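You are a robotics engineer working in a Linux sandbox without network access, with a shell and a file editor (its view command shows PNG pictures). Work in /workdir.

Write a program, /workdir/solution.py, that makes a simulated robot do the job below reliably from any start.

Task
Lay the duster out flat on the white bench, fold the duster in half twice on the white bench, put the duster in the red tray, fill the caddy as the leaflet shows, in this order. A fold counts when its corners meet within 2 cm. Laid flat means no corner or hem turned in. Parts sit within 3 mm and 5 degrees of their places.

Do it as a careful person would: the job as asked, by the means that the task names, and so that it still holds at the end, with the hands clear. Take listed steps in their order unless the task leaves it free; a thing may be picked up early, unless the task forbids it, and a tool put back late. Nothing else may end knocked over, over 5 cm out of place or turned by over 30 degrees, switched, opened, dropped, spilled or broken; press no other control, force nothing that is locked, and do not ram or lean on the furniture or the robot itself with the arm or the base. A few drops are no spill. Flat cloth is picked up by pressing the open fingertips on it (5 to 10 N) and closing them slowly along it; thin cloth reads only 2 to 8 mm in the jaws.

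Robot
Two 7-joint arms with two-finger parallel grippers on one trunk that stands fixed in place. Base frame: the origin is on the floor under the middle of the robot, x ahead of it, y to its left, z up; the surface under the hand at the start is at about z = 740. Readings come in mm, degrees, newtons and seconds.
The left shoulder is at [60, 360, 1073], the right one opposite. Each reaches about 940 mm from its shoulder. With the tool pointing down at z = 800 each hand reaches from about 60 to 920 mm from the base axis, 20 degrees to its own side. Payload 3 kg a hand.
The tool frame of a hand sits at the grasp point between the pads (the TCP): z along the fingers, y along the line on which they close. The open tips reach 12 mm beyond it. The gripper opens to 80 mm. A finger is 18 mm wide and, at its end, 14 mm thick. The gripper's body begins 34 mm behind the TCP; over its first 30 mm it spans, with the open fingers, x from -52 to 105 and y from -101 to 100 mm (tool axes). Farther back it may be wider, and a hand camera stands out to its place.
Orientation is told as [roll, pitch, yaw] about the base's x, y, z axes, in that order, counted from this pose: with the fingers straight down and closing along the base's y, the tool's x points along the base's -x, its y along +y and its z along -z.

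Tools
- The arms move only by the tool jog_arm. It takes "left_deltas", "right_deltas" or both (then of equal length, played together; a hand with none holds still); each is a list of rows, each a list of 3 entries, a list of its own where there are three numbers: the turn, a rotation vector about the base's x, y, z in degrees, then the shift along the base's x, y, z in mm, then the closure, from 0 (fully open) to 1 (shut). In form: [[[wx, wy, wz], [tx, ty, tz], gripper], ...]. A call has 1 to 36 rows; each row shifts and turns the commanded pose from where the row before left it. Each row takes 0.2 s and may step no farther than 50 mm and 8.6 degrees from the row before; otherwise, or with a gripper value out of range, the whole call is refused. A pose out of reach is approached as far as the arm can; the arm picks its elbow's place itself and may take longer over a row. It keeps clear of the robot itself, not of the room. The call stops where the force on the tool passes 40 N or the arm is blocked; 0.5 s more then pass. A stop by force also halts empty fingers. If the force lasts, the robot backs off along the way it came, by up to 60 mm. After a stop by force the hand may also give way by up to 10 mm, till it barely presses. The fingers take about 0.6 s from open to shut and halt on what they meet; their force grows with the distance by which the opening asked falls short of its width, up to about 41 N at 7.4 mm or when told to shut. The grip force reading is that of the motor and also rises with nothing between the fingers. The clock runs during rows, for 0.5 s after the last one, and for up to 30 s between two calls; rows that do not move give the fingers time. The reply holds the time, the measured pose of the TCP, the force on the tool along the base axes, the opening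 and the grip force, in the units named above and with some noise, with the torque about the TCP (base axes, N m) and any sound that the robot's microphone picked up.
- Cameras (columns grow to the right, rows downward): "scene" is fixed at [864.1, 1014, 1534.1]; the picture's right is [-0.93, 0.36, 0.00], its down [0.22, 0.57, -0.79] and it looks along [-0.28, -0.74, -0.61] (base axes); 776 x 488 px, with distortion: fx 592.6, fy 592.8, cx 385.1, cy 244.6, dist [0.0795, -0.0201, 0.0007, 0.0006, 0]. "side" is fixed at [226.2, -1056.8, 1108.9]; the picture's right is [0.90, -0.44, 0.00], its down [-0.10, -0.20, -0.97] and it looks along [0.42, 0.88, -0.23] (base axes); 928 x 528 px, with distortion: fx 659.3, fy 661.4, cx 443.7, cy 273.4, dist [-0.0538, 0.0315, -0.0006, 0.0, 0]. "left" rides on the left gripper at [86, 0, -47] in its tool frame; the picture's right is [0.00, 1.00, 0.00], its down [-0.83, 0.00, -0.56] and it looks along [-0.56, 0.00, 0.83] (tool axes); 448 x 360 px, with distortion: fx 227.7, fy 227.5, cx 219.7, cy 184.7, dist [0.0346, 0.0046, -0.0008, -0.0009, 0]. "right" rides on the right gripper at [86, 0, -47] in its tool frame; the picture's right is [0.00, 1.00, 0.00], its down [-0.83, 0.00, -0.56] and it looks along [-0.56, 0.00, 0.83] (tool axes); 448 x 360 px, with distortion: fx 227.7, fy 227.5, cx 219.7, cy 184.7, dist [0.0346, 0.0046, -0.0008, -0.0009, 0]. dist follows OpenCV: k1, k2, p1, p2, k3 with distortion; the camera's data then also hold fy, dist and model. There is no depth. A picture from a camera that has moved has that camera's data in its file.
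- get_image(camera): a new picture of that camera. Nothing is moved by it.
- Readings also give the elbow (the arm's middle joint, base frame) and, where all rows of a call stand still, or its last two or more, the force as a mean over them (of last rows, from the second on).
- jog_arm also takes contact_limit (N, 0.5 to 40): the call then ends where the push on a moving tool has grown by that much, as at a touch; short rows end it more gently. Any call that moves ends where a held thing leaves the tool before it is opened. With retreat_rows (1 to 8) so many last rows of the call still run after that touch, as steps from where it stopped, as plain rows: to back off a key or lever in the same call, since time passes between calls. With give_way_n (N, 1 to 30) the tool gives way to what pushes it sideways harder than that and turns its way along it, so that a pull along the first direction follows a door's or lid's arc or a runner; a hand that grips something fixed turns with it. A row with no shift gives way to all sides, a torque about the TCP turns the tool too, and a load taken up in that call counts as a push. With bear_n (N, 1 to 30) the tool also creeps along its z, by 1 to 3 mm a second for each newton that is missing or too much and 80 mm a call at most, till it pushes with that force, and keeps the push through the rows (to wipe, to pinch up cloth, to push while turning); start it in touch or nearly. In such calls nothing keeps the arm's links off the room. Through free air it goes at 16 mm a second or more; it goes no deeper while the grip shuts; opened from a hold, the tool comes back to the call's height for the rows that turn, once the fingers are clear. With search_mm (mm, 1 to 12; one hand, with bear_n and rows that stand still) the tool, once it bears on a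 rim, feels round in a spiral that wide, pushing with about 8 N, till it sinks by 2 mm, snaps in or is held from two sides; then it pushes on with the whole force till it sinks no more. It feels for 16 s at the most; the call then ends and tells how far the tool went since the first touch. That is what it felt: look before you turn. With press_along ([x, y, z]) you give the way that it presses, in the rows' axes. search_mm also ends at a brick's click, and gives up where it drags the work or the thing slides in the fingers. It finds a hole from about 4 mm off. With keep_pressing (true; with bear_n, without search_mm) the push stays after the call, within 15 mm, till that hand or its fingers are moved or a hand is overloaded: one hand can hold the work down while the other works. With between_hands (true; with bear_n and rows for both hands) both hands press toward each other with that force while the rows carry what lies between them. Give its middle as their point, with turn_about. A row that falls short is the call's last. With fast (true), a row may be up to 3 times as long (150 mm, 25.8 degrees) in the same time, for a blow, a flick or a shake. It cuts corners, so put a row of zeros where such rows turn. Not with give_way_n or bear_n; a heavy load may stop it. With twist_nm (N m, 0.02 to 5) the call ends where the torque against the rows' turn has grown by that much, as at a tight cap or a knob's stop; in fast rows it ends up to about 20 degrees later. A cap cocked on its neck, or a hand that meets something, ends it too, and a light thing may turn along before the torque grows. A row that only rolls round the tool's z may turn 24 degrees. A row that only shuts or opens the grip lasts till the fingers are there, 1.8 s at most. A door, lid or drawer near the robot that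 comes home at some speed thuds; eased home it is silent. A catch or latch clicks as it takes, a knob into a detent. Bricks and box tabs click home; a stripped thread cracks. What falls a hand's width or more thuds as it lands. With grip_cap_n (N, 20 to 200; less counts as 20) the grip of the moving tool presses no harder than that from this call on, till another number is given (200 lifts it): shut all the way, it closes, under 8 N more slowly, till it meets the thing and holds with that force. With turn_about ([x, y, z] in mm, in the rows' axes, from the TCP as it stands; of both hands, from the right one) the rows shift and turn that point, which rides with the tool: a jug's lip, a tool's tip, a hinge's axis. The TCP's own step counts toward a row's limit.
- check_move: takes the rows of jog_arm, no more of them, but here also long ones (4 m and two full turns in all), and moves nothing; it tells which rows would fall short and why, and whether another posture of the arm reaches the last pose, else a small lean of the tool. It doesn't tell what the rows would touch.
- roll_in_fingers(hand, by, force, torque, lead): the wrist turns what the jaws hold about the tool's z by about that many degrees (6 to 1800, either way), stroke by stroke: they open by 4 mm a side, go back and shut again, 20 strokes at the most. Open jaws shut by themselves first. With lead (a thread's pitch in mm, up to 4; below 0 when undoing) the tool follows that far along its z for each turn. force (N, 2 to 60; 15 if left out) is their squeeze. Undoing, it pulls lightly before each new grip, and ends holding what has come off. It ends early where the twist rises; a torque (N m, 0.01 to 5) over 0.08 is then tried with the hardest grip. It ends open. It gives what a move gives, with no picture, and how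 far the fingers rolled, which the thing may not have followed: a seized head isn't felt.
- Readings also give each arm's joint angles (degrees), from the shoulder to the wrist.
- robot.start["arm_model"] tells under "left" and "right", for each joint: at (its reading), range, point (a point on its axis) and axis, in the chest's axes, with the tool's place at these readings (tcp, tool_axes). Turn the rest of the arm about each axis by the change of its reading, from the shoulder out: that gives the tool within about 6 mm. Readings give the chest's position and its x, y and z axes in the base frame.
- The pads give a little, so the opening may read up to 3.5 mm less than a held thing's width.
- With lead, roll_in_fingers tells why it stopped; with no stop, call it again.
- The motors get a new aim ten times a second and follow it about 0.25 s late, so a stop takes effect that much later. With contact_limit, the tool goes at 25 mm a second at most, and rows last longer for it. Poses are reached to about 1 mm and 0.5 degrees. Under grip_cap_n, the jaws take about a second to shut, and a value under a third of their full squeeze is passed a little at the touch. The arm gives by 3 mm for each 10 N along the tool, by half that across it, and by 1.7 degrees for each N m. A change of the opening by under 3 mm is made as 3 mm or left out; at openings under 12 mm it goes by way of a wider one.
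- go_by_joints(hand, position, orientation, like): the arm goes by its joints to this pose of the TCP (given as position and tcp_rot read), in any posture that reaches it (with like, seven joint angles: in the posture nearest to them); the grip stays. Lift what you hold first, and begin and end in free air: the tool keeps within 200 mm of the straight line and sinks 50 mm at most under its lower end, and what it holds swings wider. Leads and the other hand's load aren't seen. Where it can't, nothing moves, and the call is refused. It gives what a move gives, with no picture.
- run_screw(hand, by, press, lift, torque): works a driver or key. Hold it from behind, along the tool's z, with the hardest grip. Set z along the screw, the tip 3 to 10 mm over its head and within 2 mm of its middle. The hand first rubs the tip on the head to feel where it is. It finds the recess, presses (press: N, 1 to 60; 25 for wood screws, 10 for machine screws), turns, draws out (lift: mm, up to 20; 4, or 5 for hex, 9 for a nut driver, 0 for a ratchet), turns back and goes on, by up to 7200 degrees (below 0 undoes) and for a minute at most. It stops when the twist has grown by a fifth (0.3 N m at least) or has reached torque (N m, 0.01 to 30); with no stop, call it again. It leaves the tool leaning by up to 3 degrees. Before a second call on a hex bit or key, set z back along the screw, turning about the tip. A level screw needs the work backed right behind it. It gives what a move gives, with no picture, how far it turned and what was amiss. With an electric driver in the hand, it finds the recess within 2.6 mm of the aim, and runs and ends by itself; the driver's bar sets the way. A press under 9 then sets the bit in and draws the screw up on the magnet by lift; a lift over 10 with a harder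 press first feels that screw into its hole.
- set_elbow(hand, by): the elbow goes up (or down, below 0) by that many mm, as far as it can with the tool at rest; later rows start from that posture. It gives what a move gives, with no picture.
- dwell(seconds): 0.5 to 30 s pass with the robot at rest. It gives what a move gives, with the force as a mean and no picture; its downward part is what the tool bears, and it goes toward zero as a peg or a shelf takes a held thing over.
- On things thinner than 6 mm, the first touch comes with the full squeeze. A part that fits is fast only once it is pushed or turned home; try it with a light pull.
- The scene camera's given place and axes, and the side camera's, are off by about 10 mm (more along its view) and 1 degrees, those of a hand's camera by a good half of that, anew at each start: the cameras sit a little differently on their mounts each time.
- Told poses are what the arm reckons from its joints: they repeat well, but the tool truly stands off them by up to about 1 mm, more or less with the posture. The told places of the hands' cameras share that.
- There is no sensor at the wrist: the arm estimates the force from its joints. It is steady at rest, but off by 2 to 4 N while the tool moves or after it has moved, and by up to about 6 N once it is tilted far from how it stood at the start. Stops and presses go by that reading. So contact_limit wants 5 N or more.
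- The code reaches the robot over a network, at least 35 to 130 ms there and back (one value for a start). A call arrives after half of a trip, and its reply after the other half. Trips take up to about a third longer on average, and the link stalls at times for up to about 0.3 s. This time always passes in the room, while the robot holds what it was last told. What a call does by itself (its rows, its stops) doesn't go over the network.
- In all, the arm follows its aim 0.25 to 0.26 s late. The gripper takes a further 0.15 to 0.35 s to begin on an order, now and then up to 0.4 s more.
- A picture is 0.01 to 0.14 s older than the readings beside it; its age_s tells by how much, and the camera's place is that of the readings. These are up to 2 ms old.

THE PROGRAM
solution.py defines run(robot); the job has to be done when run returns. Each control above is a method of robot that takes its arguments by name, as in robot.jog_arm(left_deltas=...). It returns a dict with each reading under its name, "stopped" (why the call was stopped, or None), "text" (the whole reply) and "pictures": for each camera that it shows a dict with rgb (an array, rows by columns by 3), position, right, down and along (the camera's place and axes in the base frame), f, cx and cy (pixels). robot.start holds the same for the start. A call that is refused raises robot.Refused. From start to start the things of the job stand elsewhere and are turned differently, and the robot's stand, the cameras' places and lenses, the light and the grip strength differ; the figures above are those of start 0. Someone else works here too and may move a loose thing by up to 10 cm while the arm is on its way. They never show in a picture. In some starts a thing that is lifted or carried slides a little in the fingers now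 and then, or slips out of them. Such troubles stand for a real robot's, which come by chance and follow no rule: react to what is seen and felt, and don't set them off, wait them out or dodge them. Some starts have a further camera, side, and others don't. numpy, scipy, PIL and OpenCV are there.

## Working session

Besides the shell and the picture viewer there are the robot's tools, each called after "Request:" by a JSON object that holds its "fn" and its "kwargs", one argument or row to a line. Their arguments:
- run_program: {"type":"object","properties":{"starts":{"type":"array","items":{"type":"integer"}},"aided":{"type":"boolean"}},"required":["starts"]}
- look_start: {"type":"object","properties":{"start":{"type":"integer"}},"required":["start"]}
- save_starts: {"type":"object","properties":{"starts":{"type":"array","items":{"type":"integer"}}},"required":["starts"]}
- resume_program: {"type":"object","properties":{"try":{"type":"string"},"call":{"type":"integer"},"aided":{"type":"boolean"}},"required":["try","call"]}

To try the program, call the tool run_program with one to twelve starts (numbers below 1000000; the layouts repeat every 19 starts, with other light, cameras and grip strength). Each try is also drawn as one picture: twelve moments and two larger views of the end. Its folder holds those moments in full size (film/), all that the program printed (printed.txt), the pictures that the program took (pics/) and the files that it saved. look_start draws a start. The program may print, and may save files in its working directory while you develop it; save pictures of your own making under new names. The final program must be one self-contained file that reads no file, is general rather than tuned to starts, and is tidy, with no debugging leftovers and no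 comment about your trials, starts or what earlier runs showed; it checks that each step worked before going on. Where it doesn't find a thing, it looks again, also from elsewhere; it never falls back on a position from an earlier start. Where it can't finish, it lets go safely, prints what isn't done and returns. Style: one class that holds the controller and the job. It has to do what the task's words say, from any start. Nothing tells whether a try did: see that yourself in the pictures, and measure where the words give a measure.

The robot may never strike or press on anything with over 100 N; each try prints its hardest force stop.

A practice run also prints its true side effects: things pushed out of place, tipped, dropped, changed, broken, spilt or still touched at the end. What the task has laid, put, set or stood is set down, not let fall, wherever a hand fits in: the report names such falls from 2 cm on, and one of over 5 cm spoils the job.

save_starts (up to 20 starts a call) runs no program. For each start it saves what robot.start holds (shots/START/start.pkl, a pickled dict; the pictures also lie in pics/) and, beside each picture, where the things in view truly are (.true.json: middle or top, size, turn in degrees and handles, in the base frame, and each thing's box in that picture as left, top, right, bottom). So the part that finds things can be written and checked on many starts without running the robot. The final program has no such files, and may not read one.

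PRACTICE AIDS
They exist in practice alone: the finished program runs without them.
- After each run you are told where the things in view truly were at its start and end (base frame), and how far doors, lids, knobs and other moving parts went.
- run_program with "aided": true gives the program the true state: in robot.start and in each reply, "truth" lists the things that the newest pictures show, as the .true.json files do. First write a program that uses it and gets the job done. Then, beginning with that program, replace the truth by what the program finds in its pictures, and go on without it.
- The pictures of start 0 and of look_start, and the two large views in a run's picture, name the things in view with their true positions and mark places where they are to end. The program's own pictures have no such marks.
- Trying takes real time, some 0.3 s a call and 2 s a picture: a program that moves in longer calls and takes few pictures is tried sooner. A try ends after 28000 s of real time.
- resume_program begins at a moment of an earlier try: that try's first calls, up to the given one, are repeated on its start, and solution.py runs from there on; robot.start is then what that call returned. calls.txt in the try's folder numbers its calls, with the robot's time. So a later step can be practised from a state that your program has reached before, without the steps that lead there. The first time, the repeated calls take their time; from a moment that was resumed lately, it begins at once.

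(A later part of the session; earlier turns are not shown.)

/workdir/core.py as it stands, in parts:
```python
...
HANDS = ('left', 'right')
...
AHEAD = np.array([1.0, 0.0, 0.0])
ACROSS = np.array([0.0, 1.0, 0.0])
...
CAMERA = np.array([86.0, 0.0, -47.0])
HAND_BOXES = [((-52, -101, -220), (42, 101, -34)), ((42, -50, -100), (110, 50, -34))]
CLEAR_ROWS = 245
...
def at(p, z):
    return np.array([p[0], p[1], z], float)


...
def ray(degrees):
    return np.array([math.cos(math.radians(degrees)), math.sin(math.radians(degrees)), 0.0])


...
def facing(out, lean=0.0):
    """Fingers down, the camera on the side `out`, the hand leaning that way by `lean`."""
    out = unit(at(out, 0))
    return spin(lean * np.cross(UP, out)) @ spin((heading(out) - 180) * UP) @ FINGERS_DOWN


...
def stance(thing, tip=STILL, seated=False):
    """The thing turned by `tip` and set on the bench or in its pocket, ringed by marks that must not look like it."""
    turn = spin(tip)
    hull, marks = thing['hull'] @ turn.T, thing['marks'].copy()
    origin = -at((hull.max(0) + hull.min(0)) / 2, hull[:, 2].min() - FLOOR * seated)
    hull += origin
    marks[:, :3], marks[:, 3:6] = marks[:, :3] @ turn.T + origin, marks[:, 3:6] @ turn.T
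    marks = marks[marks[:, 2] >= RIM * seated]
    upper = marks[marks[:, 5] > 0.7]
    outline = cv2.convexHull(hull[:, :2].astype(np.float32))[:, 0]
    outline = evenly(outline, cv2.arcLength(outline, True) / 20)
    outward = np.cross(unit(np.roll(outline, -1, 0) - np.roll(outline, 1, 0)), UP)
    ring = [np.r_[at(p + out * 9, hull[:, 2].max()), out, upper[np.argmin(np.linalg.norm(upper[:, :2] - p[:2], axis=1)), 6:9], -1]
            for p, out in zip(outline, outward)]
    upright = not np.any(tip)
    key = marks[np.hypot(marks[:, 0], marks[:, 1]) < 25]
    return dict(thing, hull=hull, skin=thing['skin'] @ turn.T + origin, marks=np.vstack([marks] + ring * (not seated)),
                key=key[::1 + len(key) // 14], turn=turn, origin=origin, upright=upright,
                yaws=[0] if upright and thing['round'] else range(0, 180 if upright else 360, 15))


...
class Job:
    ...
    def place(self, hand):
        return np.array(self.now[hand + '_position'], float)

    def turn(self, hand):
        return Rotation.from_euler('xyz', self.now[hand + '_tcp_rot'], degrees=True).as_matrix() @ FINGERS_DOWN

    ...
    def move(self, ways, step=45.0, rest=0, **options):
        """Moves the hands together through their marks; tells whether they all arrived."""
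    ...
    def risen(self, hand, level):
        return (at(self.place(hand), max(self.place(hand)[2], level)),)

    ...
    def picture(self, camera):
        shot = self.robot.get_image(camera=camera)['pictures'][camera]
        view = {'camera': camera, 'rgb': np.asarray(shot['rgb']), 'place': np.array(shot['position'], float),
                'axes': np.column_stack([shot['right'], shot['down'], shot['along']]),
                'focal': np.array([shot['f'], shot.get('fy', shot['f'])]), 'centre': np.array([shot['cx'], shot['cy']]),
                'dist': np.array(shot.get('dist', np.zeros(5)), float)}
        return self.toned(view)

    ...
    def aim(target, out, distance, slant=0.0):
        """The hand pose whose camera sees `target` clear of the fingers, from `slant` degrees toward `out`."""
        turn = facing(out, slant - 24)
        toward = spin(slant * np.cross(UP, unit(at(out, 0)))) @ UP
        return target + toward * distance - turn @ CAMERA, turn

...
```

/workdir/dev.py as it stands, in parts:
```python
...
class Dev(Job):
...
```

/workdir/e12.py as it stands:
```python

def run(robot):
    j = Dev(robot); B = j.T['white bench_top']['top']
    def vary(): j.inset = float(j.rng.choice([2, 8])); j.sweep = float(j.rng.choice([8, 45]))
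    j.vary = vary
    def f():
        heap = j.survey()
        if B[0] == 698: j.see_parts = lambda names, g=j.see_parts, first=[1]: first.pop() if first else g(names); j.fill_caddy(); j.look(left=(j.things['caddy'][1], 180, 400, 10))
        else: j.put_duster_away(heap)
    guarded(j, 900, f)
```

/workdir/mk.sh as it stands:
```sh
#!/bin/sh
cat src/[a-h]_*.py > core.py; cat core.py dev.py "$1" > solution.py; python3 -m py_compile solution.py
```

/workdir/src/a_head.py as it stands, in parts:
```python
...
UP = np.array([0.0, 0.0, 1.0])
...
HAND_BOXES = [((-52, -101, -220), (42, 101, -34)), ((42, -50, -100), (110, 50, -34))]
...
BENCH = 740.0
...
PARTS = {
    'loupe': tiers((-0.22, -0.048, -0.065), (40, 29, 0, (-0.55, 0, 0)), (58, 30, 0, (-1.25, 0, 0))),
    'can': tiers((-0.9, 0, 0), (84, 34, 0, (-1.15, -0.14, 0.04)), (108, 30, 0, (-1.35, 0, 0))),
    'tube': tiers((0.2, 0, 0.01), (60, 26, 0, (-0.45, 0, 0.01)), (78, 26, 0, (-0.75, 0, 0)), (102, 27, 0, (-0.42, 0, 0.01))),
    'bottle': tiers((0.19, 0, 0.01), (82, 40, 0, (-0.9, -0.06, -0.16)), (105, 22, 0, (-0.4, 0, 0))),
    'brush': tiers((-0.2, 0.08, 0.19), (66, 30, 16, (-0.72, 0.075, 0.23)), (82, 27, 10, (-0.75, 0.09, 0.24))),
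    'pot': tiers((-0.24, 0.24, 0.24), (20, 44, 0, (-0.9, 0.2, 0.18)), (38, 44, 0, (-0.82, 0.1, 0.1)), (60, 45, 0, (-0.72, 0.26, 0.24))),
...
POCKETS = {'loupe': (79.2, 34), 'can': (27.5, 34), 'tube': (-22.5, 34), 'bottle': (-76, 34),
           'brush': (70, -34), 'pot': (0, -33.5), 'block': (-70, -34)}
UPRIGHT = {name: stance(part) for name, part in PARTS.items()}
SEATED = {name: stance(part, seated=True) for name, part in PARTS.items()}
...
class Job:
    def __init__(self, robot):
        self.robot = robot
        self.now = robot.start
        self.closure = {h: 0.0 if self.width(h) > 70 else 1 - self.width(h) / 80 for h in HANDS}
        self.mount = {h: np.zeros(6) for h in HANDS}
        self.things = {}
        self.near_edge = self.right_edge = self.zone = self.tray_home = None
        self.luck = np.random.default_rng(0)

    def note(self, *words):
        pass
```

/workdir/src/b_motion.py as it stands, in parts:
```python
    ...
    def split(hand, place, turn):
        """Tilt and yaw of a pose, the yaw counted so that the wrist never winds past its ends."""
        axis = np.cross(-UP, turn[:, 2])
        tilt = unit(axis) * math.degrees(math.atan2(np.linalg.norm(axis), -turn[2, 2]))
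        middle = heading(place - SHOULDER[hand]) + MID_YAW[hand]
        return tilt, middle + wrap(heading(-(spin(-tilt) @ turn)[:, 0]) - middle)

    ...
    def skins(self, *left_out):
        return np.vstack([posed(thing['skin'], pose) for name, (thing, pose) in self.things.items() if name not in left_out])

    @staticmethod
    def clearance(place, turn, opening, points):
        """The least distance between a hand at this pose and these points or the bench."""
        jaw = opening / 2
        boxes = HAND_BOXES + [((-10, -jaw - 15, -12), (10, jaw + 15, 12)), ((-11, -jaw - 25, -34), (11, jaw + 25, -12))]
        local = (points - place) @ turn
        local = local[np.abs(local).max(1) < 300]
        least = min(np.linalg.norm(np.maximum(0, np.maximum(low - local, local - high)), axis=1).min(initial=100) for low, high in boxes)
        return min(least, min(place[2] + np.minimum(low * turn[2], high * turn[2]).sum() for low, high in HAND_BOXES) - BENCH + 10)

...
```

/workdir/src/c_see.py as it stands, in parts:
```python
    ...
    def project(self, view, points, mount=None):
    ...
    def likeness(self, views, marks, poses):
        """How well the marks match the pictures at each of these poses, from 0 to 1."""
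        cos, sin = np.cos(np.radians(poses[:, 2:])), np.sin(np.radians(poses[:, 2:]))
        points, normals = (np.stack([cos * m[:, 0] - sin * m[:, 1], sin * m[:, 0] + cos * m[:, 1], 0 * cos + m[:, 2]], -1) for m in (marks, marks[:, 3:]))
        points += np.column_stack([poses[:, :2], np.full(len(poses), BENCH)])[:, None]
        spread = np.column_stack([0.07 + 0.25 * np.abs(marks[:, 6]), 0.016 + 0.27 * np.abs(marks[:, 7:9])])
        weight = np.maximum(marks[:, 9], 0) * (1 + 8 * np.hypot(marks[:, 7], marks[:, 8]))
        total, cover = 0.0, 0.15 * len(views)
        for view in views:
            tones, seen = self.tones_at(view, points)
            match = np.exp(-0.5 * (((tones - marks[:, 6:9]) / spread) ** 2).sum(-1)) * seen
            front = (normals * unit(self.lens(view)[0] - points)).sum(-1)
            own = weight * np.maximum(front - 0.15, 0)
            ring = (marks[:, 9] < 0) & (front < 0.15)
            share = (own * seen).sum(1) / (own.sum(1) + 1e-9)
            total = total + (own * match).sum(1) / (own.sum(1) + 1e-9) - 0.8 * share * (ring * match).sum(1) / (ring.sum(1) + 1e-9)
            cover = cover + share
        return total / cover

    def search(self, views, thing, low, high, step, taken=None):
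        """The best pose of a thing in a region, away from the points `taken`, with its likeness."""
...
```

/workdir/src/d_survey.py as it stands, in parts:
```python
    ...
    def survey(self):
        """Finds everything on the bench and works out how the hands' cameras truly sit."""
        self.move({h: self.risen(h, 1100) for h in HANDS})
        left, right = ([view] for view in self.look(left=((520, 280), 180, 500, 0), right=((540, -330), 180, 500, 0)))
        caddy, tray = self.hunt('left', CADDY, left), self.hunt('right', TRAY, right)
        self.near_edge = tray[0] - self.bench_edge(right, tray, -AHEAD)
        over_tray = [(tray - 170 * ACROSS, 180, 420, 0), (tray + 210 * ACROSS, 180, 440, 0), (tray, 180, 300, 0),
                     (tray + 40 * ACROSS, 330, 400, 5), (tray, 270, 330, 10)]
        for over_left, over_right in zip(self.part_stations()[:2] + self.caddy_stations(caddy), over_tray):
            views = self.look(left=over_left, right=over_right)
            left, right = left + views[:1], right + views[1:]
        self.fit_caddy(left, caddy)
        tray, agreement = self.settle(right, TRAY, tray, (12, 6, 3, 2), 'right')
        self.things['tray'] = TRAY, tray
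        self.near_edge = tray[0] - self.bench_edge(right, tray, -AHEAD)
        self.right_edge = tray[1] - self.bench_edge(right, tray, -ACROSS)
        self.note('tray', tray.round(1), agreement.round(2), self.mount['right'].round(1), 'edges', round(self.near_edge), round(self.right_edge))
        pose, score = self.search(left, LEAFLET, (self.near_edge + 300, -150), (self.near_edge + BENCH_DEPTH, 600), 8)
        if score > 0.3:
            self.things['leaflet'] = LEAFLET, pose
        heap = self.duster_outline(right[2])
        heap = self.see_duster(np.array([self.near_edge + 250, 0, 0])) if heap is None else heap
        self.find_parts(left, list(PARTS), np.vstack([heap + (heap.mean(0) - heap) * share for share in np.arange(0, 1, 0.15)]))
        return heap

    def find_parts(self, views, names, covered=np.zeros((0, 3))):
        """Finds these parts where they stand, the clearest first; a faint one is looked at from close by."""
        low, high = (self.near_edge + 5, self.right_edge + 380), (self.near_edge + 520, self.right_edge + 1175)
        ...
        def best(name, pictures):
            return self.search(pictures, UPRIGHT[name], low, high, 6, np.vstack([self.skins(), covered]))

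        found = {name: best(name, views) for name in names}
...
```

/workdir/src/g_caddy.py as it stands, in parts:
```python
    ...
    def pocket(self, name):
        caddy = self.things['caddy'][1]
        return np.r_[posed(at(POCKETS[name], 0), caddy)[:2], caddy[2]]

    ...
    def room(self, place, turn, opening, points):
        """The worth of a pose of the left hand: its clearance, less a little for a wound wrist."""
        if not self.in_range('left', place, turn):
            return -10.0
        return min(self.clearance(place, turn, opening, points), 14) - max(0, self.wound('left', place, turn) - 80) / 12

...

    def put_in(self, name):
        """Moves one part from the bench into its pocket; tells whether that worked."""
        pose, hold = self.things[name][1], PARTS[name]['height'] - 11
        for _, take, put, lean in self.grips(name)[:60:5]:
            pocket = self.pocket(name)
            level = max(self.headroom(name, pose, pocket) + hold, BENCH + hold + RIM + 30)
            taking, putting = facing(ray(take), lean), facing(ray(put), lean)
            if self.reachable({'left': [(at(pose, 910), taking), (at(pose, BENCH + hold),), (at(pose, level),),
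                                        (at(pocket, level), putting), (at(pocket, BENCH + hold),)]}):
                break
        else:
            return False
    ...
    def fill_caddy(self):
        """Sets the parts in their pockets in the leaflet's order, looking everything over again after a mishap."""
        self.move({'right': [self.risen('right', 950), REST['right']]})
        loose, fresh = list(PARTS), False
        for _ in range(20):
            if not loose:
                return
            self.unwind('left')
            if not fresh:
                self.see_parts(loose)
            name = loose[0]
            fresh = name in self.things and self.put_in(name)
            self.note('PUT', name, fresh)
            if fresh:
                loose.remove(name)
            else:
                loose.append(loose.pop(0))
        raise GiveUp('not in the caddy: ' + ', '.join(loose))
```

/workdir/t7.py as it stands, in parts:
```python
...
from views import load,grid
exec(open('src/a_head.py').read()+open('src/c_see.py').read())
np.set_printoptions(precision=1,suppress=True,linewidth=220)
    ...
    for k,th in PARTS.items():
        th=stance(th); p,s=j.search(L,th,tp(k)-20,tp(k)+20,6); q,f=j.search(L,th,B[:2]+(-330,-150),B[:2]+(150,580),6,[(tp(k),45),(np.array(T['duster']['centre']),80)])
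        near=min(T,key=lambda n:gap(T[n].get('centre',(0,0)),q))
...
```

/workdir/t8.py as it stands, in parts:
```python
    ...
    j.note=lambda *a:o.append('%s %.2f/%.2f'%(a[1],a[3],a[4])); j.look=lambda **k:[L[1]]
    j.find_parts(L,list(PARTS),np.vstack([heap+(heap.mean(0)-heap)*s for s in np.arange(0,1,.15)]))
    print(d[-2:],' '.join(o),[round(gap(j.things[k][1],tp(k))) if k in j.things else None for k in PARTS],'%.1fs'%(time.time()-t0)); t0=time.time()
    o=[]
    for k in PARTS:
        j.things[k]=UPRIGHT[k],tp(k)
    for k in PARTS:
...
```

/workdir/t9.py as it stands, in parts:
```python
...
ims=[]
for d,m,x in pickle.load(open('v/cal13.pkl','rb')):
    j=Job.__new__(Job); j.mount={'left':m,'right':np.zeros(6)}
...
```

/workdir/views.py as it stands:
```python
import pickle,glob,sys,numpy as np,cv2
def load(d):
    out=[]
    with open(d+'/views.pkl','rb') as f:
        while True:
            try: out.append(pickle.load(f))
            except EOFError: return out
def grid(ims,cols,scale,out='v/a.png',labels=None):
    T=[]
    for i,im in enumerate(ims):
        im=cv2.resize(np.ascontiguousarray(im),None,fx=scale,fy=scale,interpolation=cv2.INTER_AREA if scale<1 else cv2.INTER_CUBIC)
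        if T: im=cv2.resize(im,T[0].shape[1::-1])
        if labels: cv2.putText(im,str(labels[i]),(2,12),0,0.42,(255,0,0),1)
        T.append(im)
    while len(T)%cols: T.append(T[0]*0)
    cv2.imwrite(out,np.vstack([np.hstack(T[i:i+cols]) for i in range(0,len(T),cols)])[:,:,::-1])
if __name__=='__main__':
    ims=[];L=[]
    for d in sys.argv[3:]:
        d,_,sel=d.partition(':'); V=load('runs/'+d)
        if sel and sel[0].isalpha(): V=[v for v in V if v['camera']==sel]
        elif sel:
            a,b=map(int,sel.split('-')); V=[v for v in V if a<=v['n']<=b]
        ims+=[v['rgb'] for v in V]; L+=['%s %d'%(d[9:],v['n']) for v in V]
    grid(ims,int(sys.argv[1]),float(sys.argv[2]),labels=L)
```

View /workdir/v/a.png

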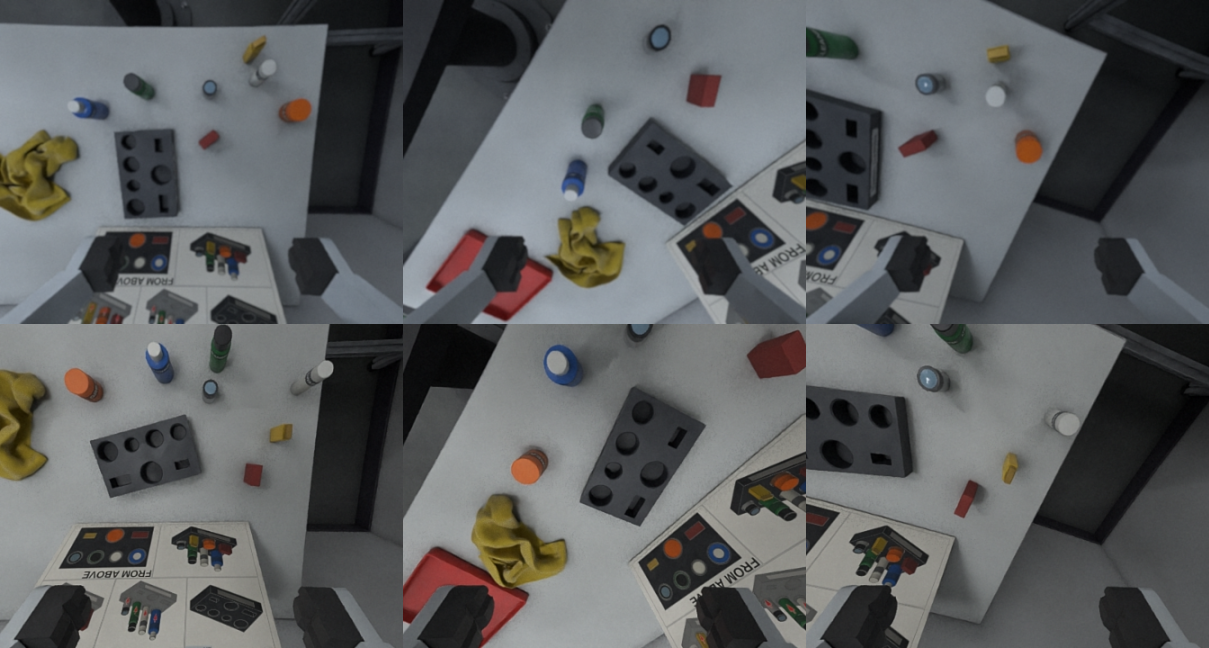

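```bash
cd /workdir; cat > ed.py <<'E'
def ed(f,*pairs):
    f='/workdir/src/'+f if not f.startswith('/') else f
    s=open(f).read()
    for a,b in zip(pairs[::2],pairs[1::2]):
        assert s.count(a)==1,(s.count(a),a)
        s=s.replace(a,b)
    open(f,'w').write(s)
E
python3 - <<'E'
from ed import ed
ed('c_see.py',"""        spread = np.column_stack([0.07 + 0.25 * np.abs(marks[:, 6]), 0.016 + 0.27 * np.abs(marks[:, 7:9])])
        weight = np.maximum(marks[:, 9], 0) * (1 + 8 * np.hypot(marks[:, 7], marks[:, 8]))
""","""        colour = np.hypot(marks[:, 7], marks[:, 8])
        spread = np.column_stack([0.07 + 0.28 * np.abs(marks[:, 6]) + colour, 0.016 + 0.27 * np.abs(marks[:, 7:9])])
        weight = np.maximum(marks[:, 9], 0) * (1 + 8 * colour)
""")
ed('d_survey.py',"""        self.find_parts(left, list(PARTS), np.vstack([heap + (heap.mean(0) - heap) * share for share in np.arange(0, 1, 0.15)]))
        return heap

    def find_parts(self, views, names, covered=np.zeros((0, 3))):
""","""        self.find_parts(left, list(PARTS), heap)
        return heap

    def blank(self, view, heap):
        \"\"\"Paints the heaped duster over with the bench's tone, since its colour is near the brush's.\"\"\"
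        bulk = np.vstack([heap[::8] + BENCH * UP, heap[::8] * 0.8 + heap.mean(0) * 0.2 + (BENCH + 55) * UP])
        cv2.fillConvexPoly(view['tones'], cv2.convexHull(self.project(view, bulk).astype(np.int32)), (0, 0, 0))

    def find_parts(self, views, names, heap=None):
""","""            return self.search(pictures, UPRIGHT[name], low, high, 6, np.vstack([self.skins(), covered]))
""","""            for view in pictures if heap is not None else ():
                self.blank(view, heap)
            return self.search(pictures, UPRIGHT[name], low, high, 6, self.skins())
""")
ed('b_motion.py','''    def clearance(place, turn, opening, points):
        """The least distance between a hand at this pose and these points or the bench."""
        jaw = opening / 2
        boxes = HAND_BOXES + [((-10, -jaw - 15, -12), (10, jaw + 15, 12)), ((-11, -jaw - 25, -34), (11, jaw + 25, -12))]
''','''    def clearance(place, turn, opening, points, fingers=1.0):
        """The least distance between a hand at this pose and these points or the bench; the fingers' is weighted."""
        jaw = opening / 2
        boxes = HAND_BOXES + [((-9, -jaw - 15, -12), (9, jaw + 15, 12)), ((-11, -jaw - 25, -34), (11, jaw + 25, -12))]
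''',"""        least = min(np.linalg.norm(np.maximum(0, np.maximum(low - local, local - high)), axis=1).min(initial=100) for low, high in boxes)
""","""        least = min(weight * np.linalg.norm(np.maximum(0, np.maximum(low - local, local - high)), axis=1).min(initial=100)
                    for (low, high), weight in zip(boxes, (1, 1, fingers, fingers)))
""")
ed('g_caddy.py',"self.clearance(place, turn, opening, points), 14)","self.clearance(place, turn, opening, points, 3), 14)",
"""    def put_in(self, name):
        \"\"\"Moves one part from the bench into its pocket; tells whether that worked.\"\"\"
        pose, hold = self.things[name][1], PARTS[name]['height'] - 11
        for _, take, put, lean in self.grips(name)[:60:5]:""","""    def next_part(self, loose):
        \"\"\"The part to take next, with its grips: the first of the leaflet's present row that leaves the hand room.\"\"\"
        choices = []
        for name in loose:
            grips = self.grips(name) if name in self.things else []
            if grips:
                choices.append((min(grips[0][0], 9) - 20 * (POCKETS[name][1] < 0) - 3 * self.misses[name], name, grips))
                if choices[-1][0] in (9, -11):
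                    break
        return max(choices, key=lambda choice: choice[0], default=(0, None, []))[1:]

    def put_in(self, name, grips):
        \"\"\"Moves one part from the bench into its pocket; tells whether that worked.\"\"\"
        pose, hold = self.things[name][1], PARTS[name]['height'] - 11
        for _, take, put, lean in grips[:60:5]:""",
"""            name = loose[0]
            fresh = name in self.things and self.put_in(name)
            self.note('PUT', name, fresh)
            if fresh:
                loose.remove(name)
            else:
                loose.append(loose.pop(0))
""","""            name, grips = self.next_part(loose)
            fresh = name is not None and self.put_in(name, grips)
            self.note('PUT', name, fresh, grips[:1])
            if fresh:
                loose.remove(name)
            elif name:
                self.misses[name] += 1
""")
s=open('src/a_head.py').read()
L=s.split('\n'); i=[k for k,l in enumerate(L) if l.startswith("    'brush': tiers")][0]; b=L.pop(i); L.insert(i+2,b); s='\n'.join(L)
s=s.replace("        self.things = {}\n","        self.things = {}\n        self.misses = dict.fromkeys(PARTS, 0)\n")
open('src/a_head.py','w').write(s)
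E
./mk.sh e12.py; sed -i 's/np.vstack(\[heap+(heap.mean(0)-heap)\*s for s in np.arange(0,1,.15)\])/heap/' t8.py
python3 - <<'E'
s=open('/workdir/t8.py').read()
s=s[:s.index("    for k in PARTS:\n        g=")]+"""    loose=list(PARTS); j.misses=dict.fromkeys(PARTS,0)
    while loose:
        k,g=j.next_part(loose)
        if k is None: o.append('STUCK'); break
        loose.remove(k); o.append('%s %s'%(k,'%.0f L%d'%(g[0][0],g[0][3]))); j.things[k]=SEATED[k],j.pocket(k)
    print('    ',', '.join(o),'%.1fs'%(time.time()-t0))
"""
open('/workdir/t8.py','w').write(s)
E
python3 t8.py
```

```text
19 block 0.79/0.79 pot 0.71/0.71 loupe 0.57/0.57 brush 0.57/0.57 bottle 0.55/0.55 tube 0.45/0.45 can 0.26/0.49 [1, 407, 1, 1, 1, 0, 1] 2.7s
     can 18 L0, tube 18 L0, bottle 18 L0, pot 16 L20, loupe -0 L28, block 9 L20, brush 11 L10 1.0s
21 block 0.81/0.81 loupe 0.72/0.72 brush 0.62/0.62 tube 0.52/0.52 can 0.46/0.46 bottle 0.38/0.38 pot 0.36/0.36 [1, 2, 1, 2, 1, 1, 2] 2.4s
     loupe 10 L0, can 18 L0, tube 18 L0, bottle 18 L0, pot 13 L20, block 9 L20, brush 12 L20 0.5s
22 block 0.72/0.72 brush 0.68/0.68 pot 0.67/0.67 tube 0.64/0.64 loupe 0.58/0.58 bottle 0.43/0.43 can 0.40/0.40 [0, 1, 1, 0, 0, 0, 1] 2.5s
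     loupe 18 L0, can 18 L0, tube 18 L0, bottle 18 L0, pot 13 L28, block 9 L20, brush 15 L20 0.6s
24 brush 0.70/0.70 block 0.67/0.67 loupe 0.64/0.64 tube 0.56/0.56 pot 0.52/0.52 bottle 0.44/0.44 can 0.40/0.40 [1, 1, 1, 1, 1, 1, 1] 2.6s
     can 18 L0, tube 18 L0, bottle 18 L0, loupe 1 L28, pot 14 L20, brush 14 L-20, STUCK 1.1s
26 brush 0.74/0.74 loupe 0.73/0.73 block 0.65/0.65 tube 0.52/0.52 pot 0.48/0.48 bottle 0.43/0.43 can 0.33/0.33 [1, 1, 1, 1, 2, 1, 1] 2.7s
     can 18 L0, tube 18 L0, bottle 18 L0, loupe 6 L28, block 12 L-28, brush 15 L-20, STUCK 1.4s
28 block 0.76/0.76 loupe 0.74/0.74 pot 0.72/0.72 brush 0.52/0.52 tube 0.47/0.47 can 0.44/0.44 bottle 0.40/0.40 [1, 0, 0, 0, 1, 1, 1] 2.7s
     can 16 L-10, tube 18 L0, bottle 18 L0, loupe 9 L28, pot 13 L20, brush 15 L-20, block 8 L10 1.1s
29 block 0.79/0.79 loupe 0.72/0.72 pot 0.67/0.67 brush 0.58/0.58 can 0.47/0.47 tube 0.45/0.45 bottle 0.36/0.36 [2, 2, 3, 2, 3, 2, 1] 2.9s
     loupe 18 L0, can 18 L0, tube 18 L0, bottle 18 L0, brush 8 L-10, block 6 L-20, STUCK 0.9s
31 brush 0.69/0.69 loupe 0.66/0.66 block 0.66/0.66 bottle 0.59/0.59 pot 0.56/0.56 tube 0.47/0.47 can 0.44/0.44 [1, 1, 1, 1, 1, 2, 1] 2.6s
     loupe 13 L0, can 18 L0, tube 18 L0, bottle 18 L0, pot 15 L20, block 9 L20, brush 15 L20 0.7s
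33 block 0.76/0.76 pot 0.73/0.73 loupe 0.68/0.68 brush 0.67/0.67 tube 0.50/0.50 can 0.47/0.47 bottle 0.33/0.33 [1, 1, 1, 0, 1, 0, 1] 2.4s
     loupe 10 L-20, can 18 L0, tube 18 L0, bottle 18 L0, block 9 L-28, brush 14 L-20, STUCK 0.8s
34 block 0.75/0.75 loupe 0.74/0.74 pot 0.71/0.71 brush 0.67/0.67 can 0.55/0.55 bottle 0.45/0.45 tube 0.42/0.42 [1, 1, 2, 1, 1, 1, 2] 2.5s
     loupe 15 L10, can 18 L0, tube 18 L0, bottle 18 L0, pot 15 L20, block 9 L10, brush 12 L20 0.6s
36 pot 0.73/0.73 block 0.72/0.72 loupe 0.65/0.65 brush 0.50/0.50 tube 0.48/0.48 bottle 0.47/0.47 can 0.12/0.34 [1, 106, 2, 2, 2, 1, 1] 2.7s
     can 18 L0, tube 18 L0, bottle 18 L0, pot 11 L20, brush 15 L-20, block 6 L20, STUCK 1.4s
37 block 0.75/0.75 brush 0.64/0.64 pot 0.62/0.62 loupe 0.55/0.55 tube 0.54/0.54 bottle 0.47/0.47 can 0.45/0.45 [1, 0, 1, 0, 1, 0, 0] 2.8s
     can 18 L0, tube 18 L0, bottle 18 L0, pot 10 L28, brush 15 L20, block 7 L10, STUCK 1.4s
```

```bash
cd /workdir; cat > e13.py <<'E'

def run(robot):
    j = Dev(robot)
    j.move({h: j.risen(h, 1100) for h in HANDS})
    P = np.array([540.0, 40, 1050])
    for out in (90, 135, 180, 225, 270):
        j.move({'left': (P, facing(ray(out)), 0.4), 'right': j.aim(P + 60 * UP, -ACROSS, 330, 86)}, rest=1)
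        j.picture('right'); j.note(out, j.place('left').tolist(), j.turn('left').round(4).tolist())
    j.move({'left': (P + 100 * UP, facing(ray(90), -75), 0.4), 'right': j.aim(P + 100 * UP, -ACROSS, 400, 86)}, rest=1)
    j.picture('right'); j.note(out, j.place('left').tolist(), j.turn('left').round(4).tolist())
E
./mk.sh e13.py
```

```text
(no output)
```

Request:
{"fn": "run_program", "kwargs": {
  "starts": [0],
  "aided": true
}}

```text
start 0: the program ran to its end; ended at 23 s after 13 calls; force stops 0; side effects: none; picture: runs/014_start0/film.png
truly, at the start (base frame, mm): duster middle [550.0, -4.0, 762.0], its own corners [[452.0, 65.0, 750.0], [511.0, -35.0, 742.0], [512.0, -84.0, 755.0], [622.0, 50.0, 741.0]], 28% lying open; white bench top [648.0, 50.0, 740.0], turned -90.0 degrees; red tray top [498.0, -275.0, 744.0], turned -90.0 degrees; cleaning caddy middle [621.0, 270.0, 757.0], turned -176.0 degrees; alcohol bottle middle [447.0, 396.0, 792.0], turned -6.0 degrees; swab tube middle [419.0, 326.0, 791.0], turned 10.0 degrees; contact cleaner can middle [482.0, 592.0, 794.0], turned -78.0 degrees; inspection loupe middle [414.0, 464.0, 769.0], turned 41.0 degrees; abrasive block middle [525.0, 416.0, 772.0], turned -118.0 degrees; grease pot middle [448.0, 218.0, 770.0], turned 63.0 degrees; terminal brush middle [355.0, 509.0, 781.0], turned -93.0 degrees; red tray middle [498.0, -275.0, 752.0], turned -90.0 degrees; leaflet middle [854.0, 342.0, 873.0], turned -87.0 degrees
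truly, at the end (base frame, mm): duster middle [550.0, -4.0, 762.0], its own corners [[452.0, 65.0, 750.0], [511.0, -35.0, 742.0], [512.0, -84.0, 755.0], [622.0, 50.0, 741.0]], 28% lying open; white bench top [648.0, 50.0, 740.0], turned -90.0 degrees; red tray top [498.0, -275.0, 744.0], turned -90.0 degrees; cleaning caddy middle [621.0, 270.0, 757.0], turned -176.0 degrees; alcohol bottle middle [447.0, 396.0, 792.0], turned -6.0 degrees; swab tube middle [419.0, 326.0, 791.0], turned 10.0 degrees; contact cleaner can middle [482.0, 592.0, 794.0], turned -78.0 degrees; inspection loupe middle [414.0, 464.0, 769.0], turned 41.0 degrees; abrasive block middle [525.0, 416.0, 772.0], turned -118.0 degrees; grease pot middle [448.0, 218.0, 770.0], turned 63.0 degrees; terminal brush middle [355.0, 509.0, 781.0], turned -93.0 degrees
```

```bash
cd /workdir; cat runs/014_start0/log.txt | cut -c1-200; cat > t10.py <<'E'
import numpy as np,cv2,pickle,re
from views import load,grid
exec(open('core.py').read())
m=[x for x in pickle.load(open('v/cal13.pkl','rb'))][0]
V=load('runs/014_start0'); j=Job.__new__(Job); j.mount={'right':np.zeros(6)}
P=[eval('['+l[l.index(']')+1:].split(None,1)[1].replace('] [','],[',1)+']') for l in open('runs/014_start0/log.txt') if 'SHORT' not in l]
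ims=[]
for v,(p,R) in zip(V,P):
    p=np.array(p);R=np.array(R); s=2
    g=np.arange(-130,130,1/s); h=np.arange(190,-40,-1/s)
    pts=p+g[None,:,None]*AHEAD+h[:,None,None]*UP
    uv=j.project(v,pts).astype(np.float32); im=cv2.remap(v['rgb'],uv[...,0],uv[...,1],cv2.INTER_CUBIC)
    im=np.clip(255*(im/255.)**.6,0,255).astype(np.uint8)
    for x in range(-120,130,20):
        for z in range(-40,190,20): cv2.circle(im,(int((x+130)*s),int((190-z)*s)),2 if x==0 or z==0 else 1,(255,0,0),-1)
    ims.append(im)
grid(ims,3,1.0)
E
python3 t10.py
```

```text
[  3   5.7|  10] 90 [540.8, 40.2, 1050.8] [[-0.0035, 1.0, 0.0035], [1.0, 0.0035, 0.0035], [0.0035, 0.0035, -1.0]]
[  5   7.7|  15] 135 [540.3, 40.0, 1049.7] [[-0.7059, 0.7083, 0.0037], [0.7083, 0.7059, -0.0012], [-0.0035, 0.0017, -1.0]]
[  7   9.8|  20] 180 [540.5, 39.9, 1049.4] [[-1.0, 0.0, 0.0], [0.0, 1.0, -0.0052], [0.0, -0.0052, -1.0]]
[  9  11.8|  26] 225 [539.3, 40.2, 1050.7] [[-0.7083, -0.7059, -0.0025], [-0.7059, 0.7083, 0.0], [0.0017, 0.0017, -1.0]]
[ 11  16.3|  33] 270 [540.4, 39.9, 1050.1] [[-0.0, -1.0, 0.0017], [-1.0, -0.0, -0.0017], [0.0017, -0.0017, -1.0]]
[ 13  22.6|  44] 270 [540.0, 39.9, 1149.8] [[0.0, 1.0, 0.0052], [0.2622, -0.0051, 0.965], [0.965, 0.0014, -0.2622]]
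```

View /workdir/v/a.png

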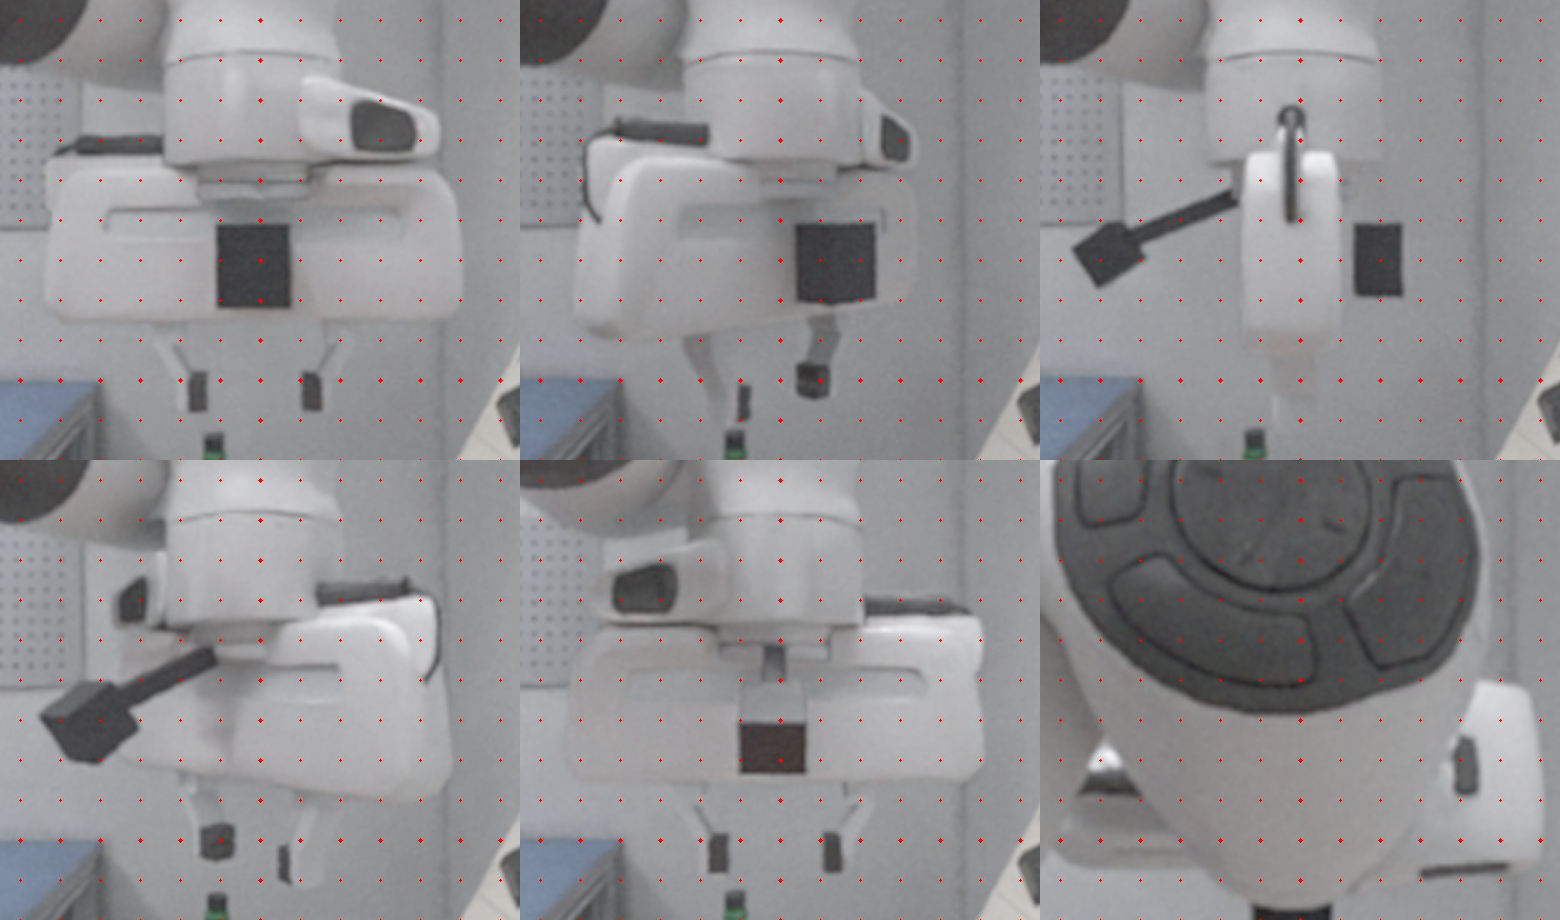

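```bash
cd /workdir; python3 - <<'E'
from ed import ed
ed('a_head.py',"HAND_BOXES = [((-52, -101, -220), (42, 101, -34)), ((42, -50, -100), (110, 50, -34))]",
"""HAND_BOXES = [((-21, -102, -125), (21, 102, -34)), ((-53, -18, -110), (-21, 18, -46)),
              ((21, -17, -110), (110, 17, -49)), ((-70, -70, -230), (47, 70, -108))]""",
"""    upper = marks[marks[:, 5] > 0.7]
""","""    colour = np.hypot(marks[:, 7], marks[:, 8])
    tone = marks[np.argmax(colour + 0.1 * (marks[:, 5] > 0.7)), 6:9]
""","""    ring = [np.r_[at(p + out * 9, hull[:, 2].max()), out, upper[np.argmin(np.linalg.norm(upper[:, :2] - p[:2], axis=1)), 6:9], -1]
            for p, out in zip(outline, outward)]
""","""    ring = [np.r_[at(p + out * 9, hull[:, 2].max()), out, tone, -1] for p, out in zip(outline, outward)]
""")
ed('b_motion.py',"zip(boxes, (1, 1, fingers, fingers))","zip(boxes, (1, 1, 1, 1, fingers, fingers))")
ed('c_see.py',"(1 + 8 * colour)","(1 + 30 * colour)")
E
./mk.sh e12.py; python3 t8.py; sed -i "s/exec(open('src\/a_head.py').read()+open('src\/c_see.py').read())/exec(open('core.py').read())/; s/th=stance(th); p,s/th=UPRIGHT[k]; p,s/; s/\[(tp(k),45),(np.array(T\['duster'\]\['centre'\]),80)\]/np.array([c[:2]+r*ray(a)[:2] for c,R in ((tp(k),30),(np.array(T['duster']['centre']),130)) for r in range(0,R+1,10) for a in range(0,360,10)])/" t7.py; python3 t7.py
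```

```text
19 block 0.79/0.79 pot 0.71/0.71 bottle 0.62/0.62 loupe 0.59/0.59 brush 0.56/0.56 tube 0.45/0.45 can 0.39/0.39 [1, 0, 1, 1, 1, 0, 1] 2.9s
     loupe 16 L0, can 18 L0, tube 18 L0, bottle 18 L0, pot 16 L10, block 15 L10, brush 17 L0 0.8s
21 block 0.81/0.81 loupe 0.72/0.72 brush 0.62/0.62 bottle 0.55/0.55 tube 0.52/0.52 can 0.46/0.46 pot 0.36/0.36 [1, 2, 3, 2, 1, 1, 2] 2.9s
     loupe 17 L0, can 18 L0, tube 18 L0, bottle 18 L0, pot 16 L10, block 15 L10, brush 17 L0 0.7s
22 block 0.72/0.72 brush 0.68/0.68 pot 0.67/0.67 tube 0.64/0.64 loupe 0.61/0.61 bottle 0.54/0.54 can 0.44/0.44 [0, 1, 1, 0, 0, 0, 1] 2.7s
     loupe 18 L0, can 18 L0, tube 18 L0, bottle 18 L0, pot 16 L10, block 15 L10, brush 17 L0 0.8s
24 brush 0.70/0.70 block 0.67/0.67 loupe 0.65/0.65 tube 0.56/0.56 bottle 0.55/0.55 pot 0.53/0.53 can 0.48/0.48 [1, 1, 1, 1, 1, 1, 1] 2.8s
     loupe 18 L0, can 18 L0, tube 18 L0, bottle 18 L0, pot 16 L10, block 14 L10, brush 16 L0 0.7s
26 brush 0.74/0.74 loupe 0.73/0.73 block 0.65/0.65 bottle 0.54/0.54 tube 0.52/0.52 pot 0.49/0.49 can 0.47/0.47 [1, 1, 1, 1, 2, 1, 1] 2.7s
     loupe 18 L0, can 18 L0, tube 18 L0, bottle 18 L0, pot 15 L-20, block 10 L-10, brush 17 L0 0.8s
28 block 0.76/0.76 loupe 0.74/0.74 pot 0.72/0.72 bottle 0.57/0.57 brush 0.52/0.52 tube 0.47/0.47 can 0.45/0.45 [1, 0, 0, 0, 1, 1, 1] 2.5s
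     loupe 15 L-10, can 16 L-10, tube 18 L0, bottle 18 L0, pot 16 L10, block 11 L10, brush 17 L0 0.7s
29 block 0.79/0.79 loupe 0.72/0.72 pot 0.67/0.67 brush 0.58/0.58 can 0.47/0.47 bottle 0.45/0.45 tube 0.45/0.45 [2, 2, 3, 2, 3, 2, 2] 3.0s
     loupe 18 L0, can 18 L0, tube 18 L0, bottle 18 L0, pot 15 L-20, block 10 L-10, brush 17 L0 0.8s
31 brush 0.69/0.69 loupe 0.68/0.68 block 0.66/0.66 bottle 0.63/0.63 pot 0.57/0.57 tube 0.47/0.47 can 0.46/0.46 [1, 1, 1, 1, 1, 2, 1] 2.8s
     loupe 18 L0, can 18 L0, tube 18 L0, bottle 18 L0, pot 15 L10, block 15 L10, brush 17 L0 0.9s
33 block 0.76/0.76 pot 0.73/0.73 loupe 0.68/0.68 brush 0.67/0.67 tube 0.50/0.50 bottle 0.50/0.50 can 0.45/0.45 [1, 1, 1, 0, 1, 0, 1] 2.6s
     loupe 18 L0, can 18 L0, tube 18 L0, bottle 18 L0, pot 15 L-20, block 10 L-10, brush 16 L0 0.8s
34 block 0.75/0.75 loupe 0.74/0.74 pot 0.72/0.72 brush 0.66/0.66 bottle 0.60/0.60 can 0.55/0.55 tube 0.42/0.42 [1, 1, 2, 1, 1, 1, 2] 2.8s
     loupe 18 L0, can 18 L0, tube 18 L0, bottle 18 L0, pot 16 L10, block 15 L10, brush 17 L0 0.8s
36 pot 0.73/0.73 block 0.72/0.72 loupe 0.66/0.66 bottle 0.52/0.52 brush 0.50/0.50 tube 0.48/0.48 can 0.10/0.25 [1, 106, 2, 2, 2, 1, 1] 3.1s
     loupe 13 L10, can 18 L0, tube 18 L0, bottle 18 L0, pot 15 L-20, block 11 L10, brush 17 L0 0.7s
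37 block 0.75/0.75 brush 0.64/0.64 pot 0.62/0.62 bottle 0.60/0.60 loupe 0.54/0.54 tube 0.54/0.54 can 0.47/0.47 [1, 0, 1, 0, 1, 0, 0] 2.7s
     loupe 18 L0, can 18 L0, tube 18 L0, bottle 18 L0, pot 15 L-20, block 15 L10, brush 17 L0 0.8s
19 loupe 0.58/0.10(bott) can 0.39/0.25(cadd) tube 0.45/0.36(bott) bottle 0.62/0.20(tube) pot 0.71/0.21(leaf) block 0.79/0.24(leaf) brush 0.56/0.18(leaf)
21 loupe 0.72/0.14(leaf) can 0.46/0.30(brus) tube 0.53/0.13(loup) bottle 0.55/0.36(tube) pot 0.36/0.20(leaf) block 0.81/0.20(leaf) brush 0.62/0.18(leaf)
22 loupe 0.60/0.09(leaf) can 0.44/0.31(cadd) tube 0.64/0.28(bott) bottle 0.55/0.30(tube) pot 0.67/0.20(leaf) block 0.72/0.23(leaf) brush 0.67/0.17(leaf)
24 loupe 0.65/0.14(leaf) can 0.48/0.23(cadd) tube 0.55/0.30(bott) bottle 0.55/0.23(tube) pot 0.52/0.23(leaf) block 0.67/0.25(leaf) brush 0.70/0.19(leaf)
26 loupe 0.73/0.10(bott) can 0.47/0.25(cadd) tube 0.52/0.22(bott) bottle 0.55/0.27(tube) pot 0.67/0.24(leaf) block 0.65/0.21(leaf) brush 0.74/0.33(leaf)
28 loupe 0.75/0.13(leaf) can 0.46/0.27(cadd) tube 0.47/0.28(bott) bottle 0.58/0.24(tube) pot 0.72/0.19(bloc) block 0.76/0.27(leaf) brush 0.52/0.31(leaf)
29 loupe 0.72/0.13(bott) can 0.47/0.21(cadd) tube 0.44/0.18(bott) bottle 0.46/0.21(loup) pot 0.67/0.20(leaf) block 0.79/0.19(pot) brush 0.58/0.22(brus)
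31 loupe 0.68/0.09(leaf) can 0.46/0.20(cadd) tube 0.47/0.38(bott) bottle 0.63/0.20(brus) pot 0.56/0.20(bloc) block 0.65/0.26(bloc) brush 0.69/0.13(brus)
33 loupe 0.69/0.11(brus) can 0.50/0.19(cadd) tube 0.50/0.23(bott) bottle 0.50/0.16(loup) pot 0.73/0.17(bloc) block 0.76/0.20(pot) brush 0.67/0.30(leaf)
34 loupe 0.74/0.09(leaf) can 0.55/0.27(cadd) tube 0.42/0.15(pot) bottle 0.59/0.22(can) pot 0.71/0.20(bloc) block 0.76/0.16(leaf) brush 0.66/0.16(leaf)
36 loupe 0.67/0.12(bloc) can 0.47/0.21(cadd) tube 0.48/0.15(loup) bottle 0.52/0.20(cadd) pot 0.73/0.20(leaf) block 0.73/0.26(bloc) brush 0.57/0.10(bloc)
37 loupe 0.59/0.14(leaf) can 0.48/0.19(cadd) tube 0.54/0.29(bott) bottle 0.60/0.30(tube) pot 0.62/0.19(leaf) block 0.75/0.23(bloc) brush 0.64/0.18(leaf)
```

```bash
cd /workdir; python3 - <<'E'
from ed import ed
ed('d_survey.py','''    def blank(self, view, heap):
        """Paints the heaped duster over with the bench's tone, since its colour is near the brush's."""''','''    def blanked(self, view, heap):
        """The picture with the heaped duster painted over, since its colour is near the brush's."""''',
"""        cv2.fillConvexPoly(view['tones'], cv2.convexHull(self.project(view, bulk).astype(np.int32)), (0, 0, 0))
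""","""        cover = cv2.convexHull(self.project(view, bulk).astype(np.int32))
        return dict(view, tones=cv2.fillConvexPoly(view['tones'].copy(), cover, (0, 0, 0)))
""","""            for view in pictures if heap is not None else ():
                self.blank(view, heap)
""","""            if name == 'brush' and heap is not None:
                pictures = [self.blanked(view, heap) for view in pictures]
""")
E
sed -i 's/guarded(j, 900/guarded(j, 1200/' e12.py; ./mk.sh e12.py; python3 t8.py | grep -v "^  " | cut -c1-200
```

```text
19 block 0.79/0.79 pot 0.71/0.71 bottle 0.62/0.62 loupe 0.59/0.59 brush 0.56/0.56 tube 0.45/0.45 can 0.39/0.39 [1, 0, 1, 1, 1, 0, 1] 2.7s
21 block 0.81/0.81 loupe 0.72/0.72 brush 0.62/0.62 bottle 0.55/0.55 tube 0.52/0.52 can 0.46/0.46 pot 0.36/0.36 [1, 2, 3, 2, 1, 1, 2] 2.6s
22 block 0.72/0.72 brush 0.68/0.68 pot 0.67/0.67 tube 0.64/0.64 loupe 0.61/0.61 bottle 0.54/0.54 can 0.44/0.44 [0, 1, 1, 0, 0, 0, 1] 2.7s
24 brush 0.70/0.70 block 0.67/0.67 loupe 0.65/0.65 tube 0.56/0.56 bottle 0.55/0.55 pot 0.53/0.53 can 0.48/0.48 [1, 1, 1, 1, 1, 1, 1] 2.7s
26 brush 0.74/0.74 loupe 0.73/0.73 pot 0.67/0.67 block 0.65/0.65 bottle 0.54/0.54 tube 0.52/0.52 can 0.47/0.47 [1, 1, 1, 1, 2, 1, 1] 2.6s
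28 block 0.76/0.76 loupe 0.74/0.74 pot 0.72/0.72 bottle 0.57/0.57 brush 0.52/0.52 tube 0.47/0.47 can 0.45/0.45 [1, 0, 0, 0, 1, 1, 1] 2.4s
29 block 0.79/0.79 loupe 0.72/0.72 pot 0.67/0.67 brush 0.58/0.58 can 0.47/0.47 bottle 0.45/0.45 tube 0.45/0.45 [2, 2, 3, 2, 3, 2, 2] 2.9s
31 brush 0.69/0.69 loupe 0.68/0.68 block 0.66/0.66 bottle 0.63/0.63 pot 0.57/0.57 tube 0.47/0.47 can 0.46/0.46 [1, 1, 1, 1, 1, 2, 1] 2.4s
33 block 0.76/0.76 pot 0.73/0.73 loupe 0.68/0.68 brush 0.67/0.67 tube 0.50/0.50 can 0.50/0.50 bottle 0.50/0.50 [1, 1, 1, 0, 1, 0, 1] 2.3s
34 block 0.75/0.75 loupe 0.74/0.74 pot 0.72/0.72 brush 0.66/0.66 bottle 0.60/0.60 can 0.55/0.55 tube 0.42/0.42 [1, 1, 2, 1, 1, 1, 2] 2.6s
36 pot 0.73/0.73 block 0.72/0.72 loupe 0.67/0.67 bottle 0.52/0.52 brush 0.50/0.50 can 0.48/0.48 tube 0.48/0.48 [1, 1, 2, 2, 2, 1, 1] 2.7s
37 block 0.75/0.75 brush 0.64/0.64 pot 0.62/0.62 bottle 0.60/0.60 loupe 0.58/0.58 tube 0.54/0.54 can 0.47/0.47 [1, 0, 1, 0, 1, 0, 0] 2.3s
```

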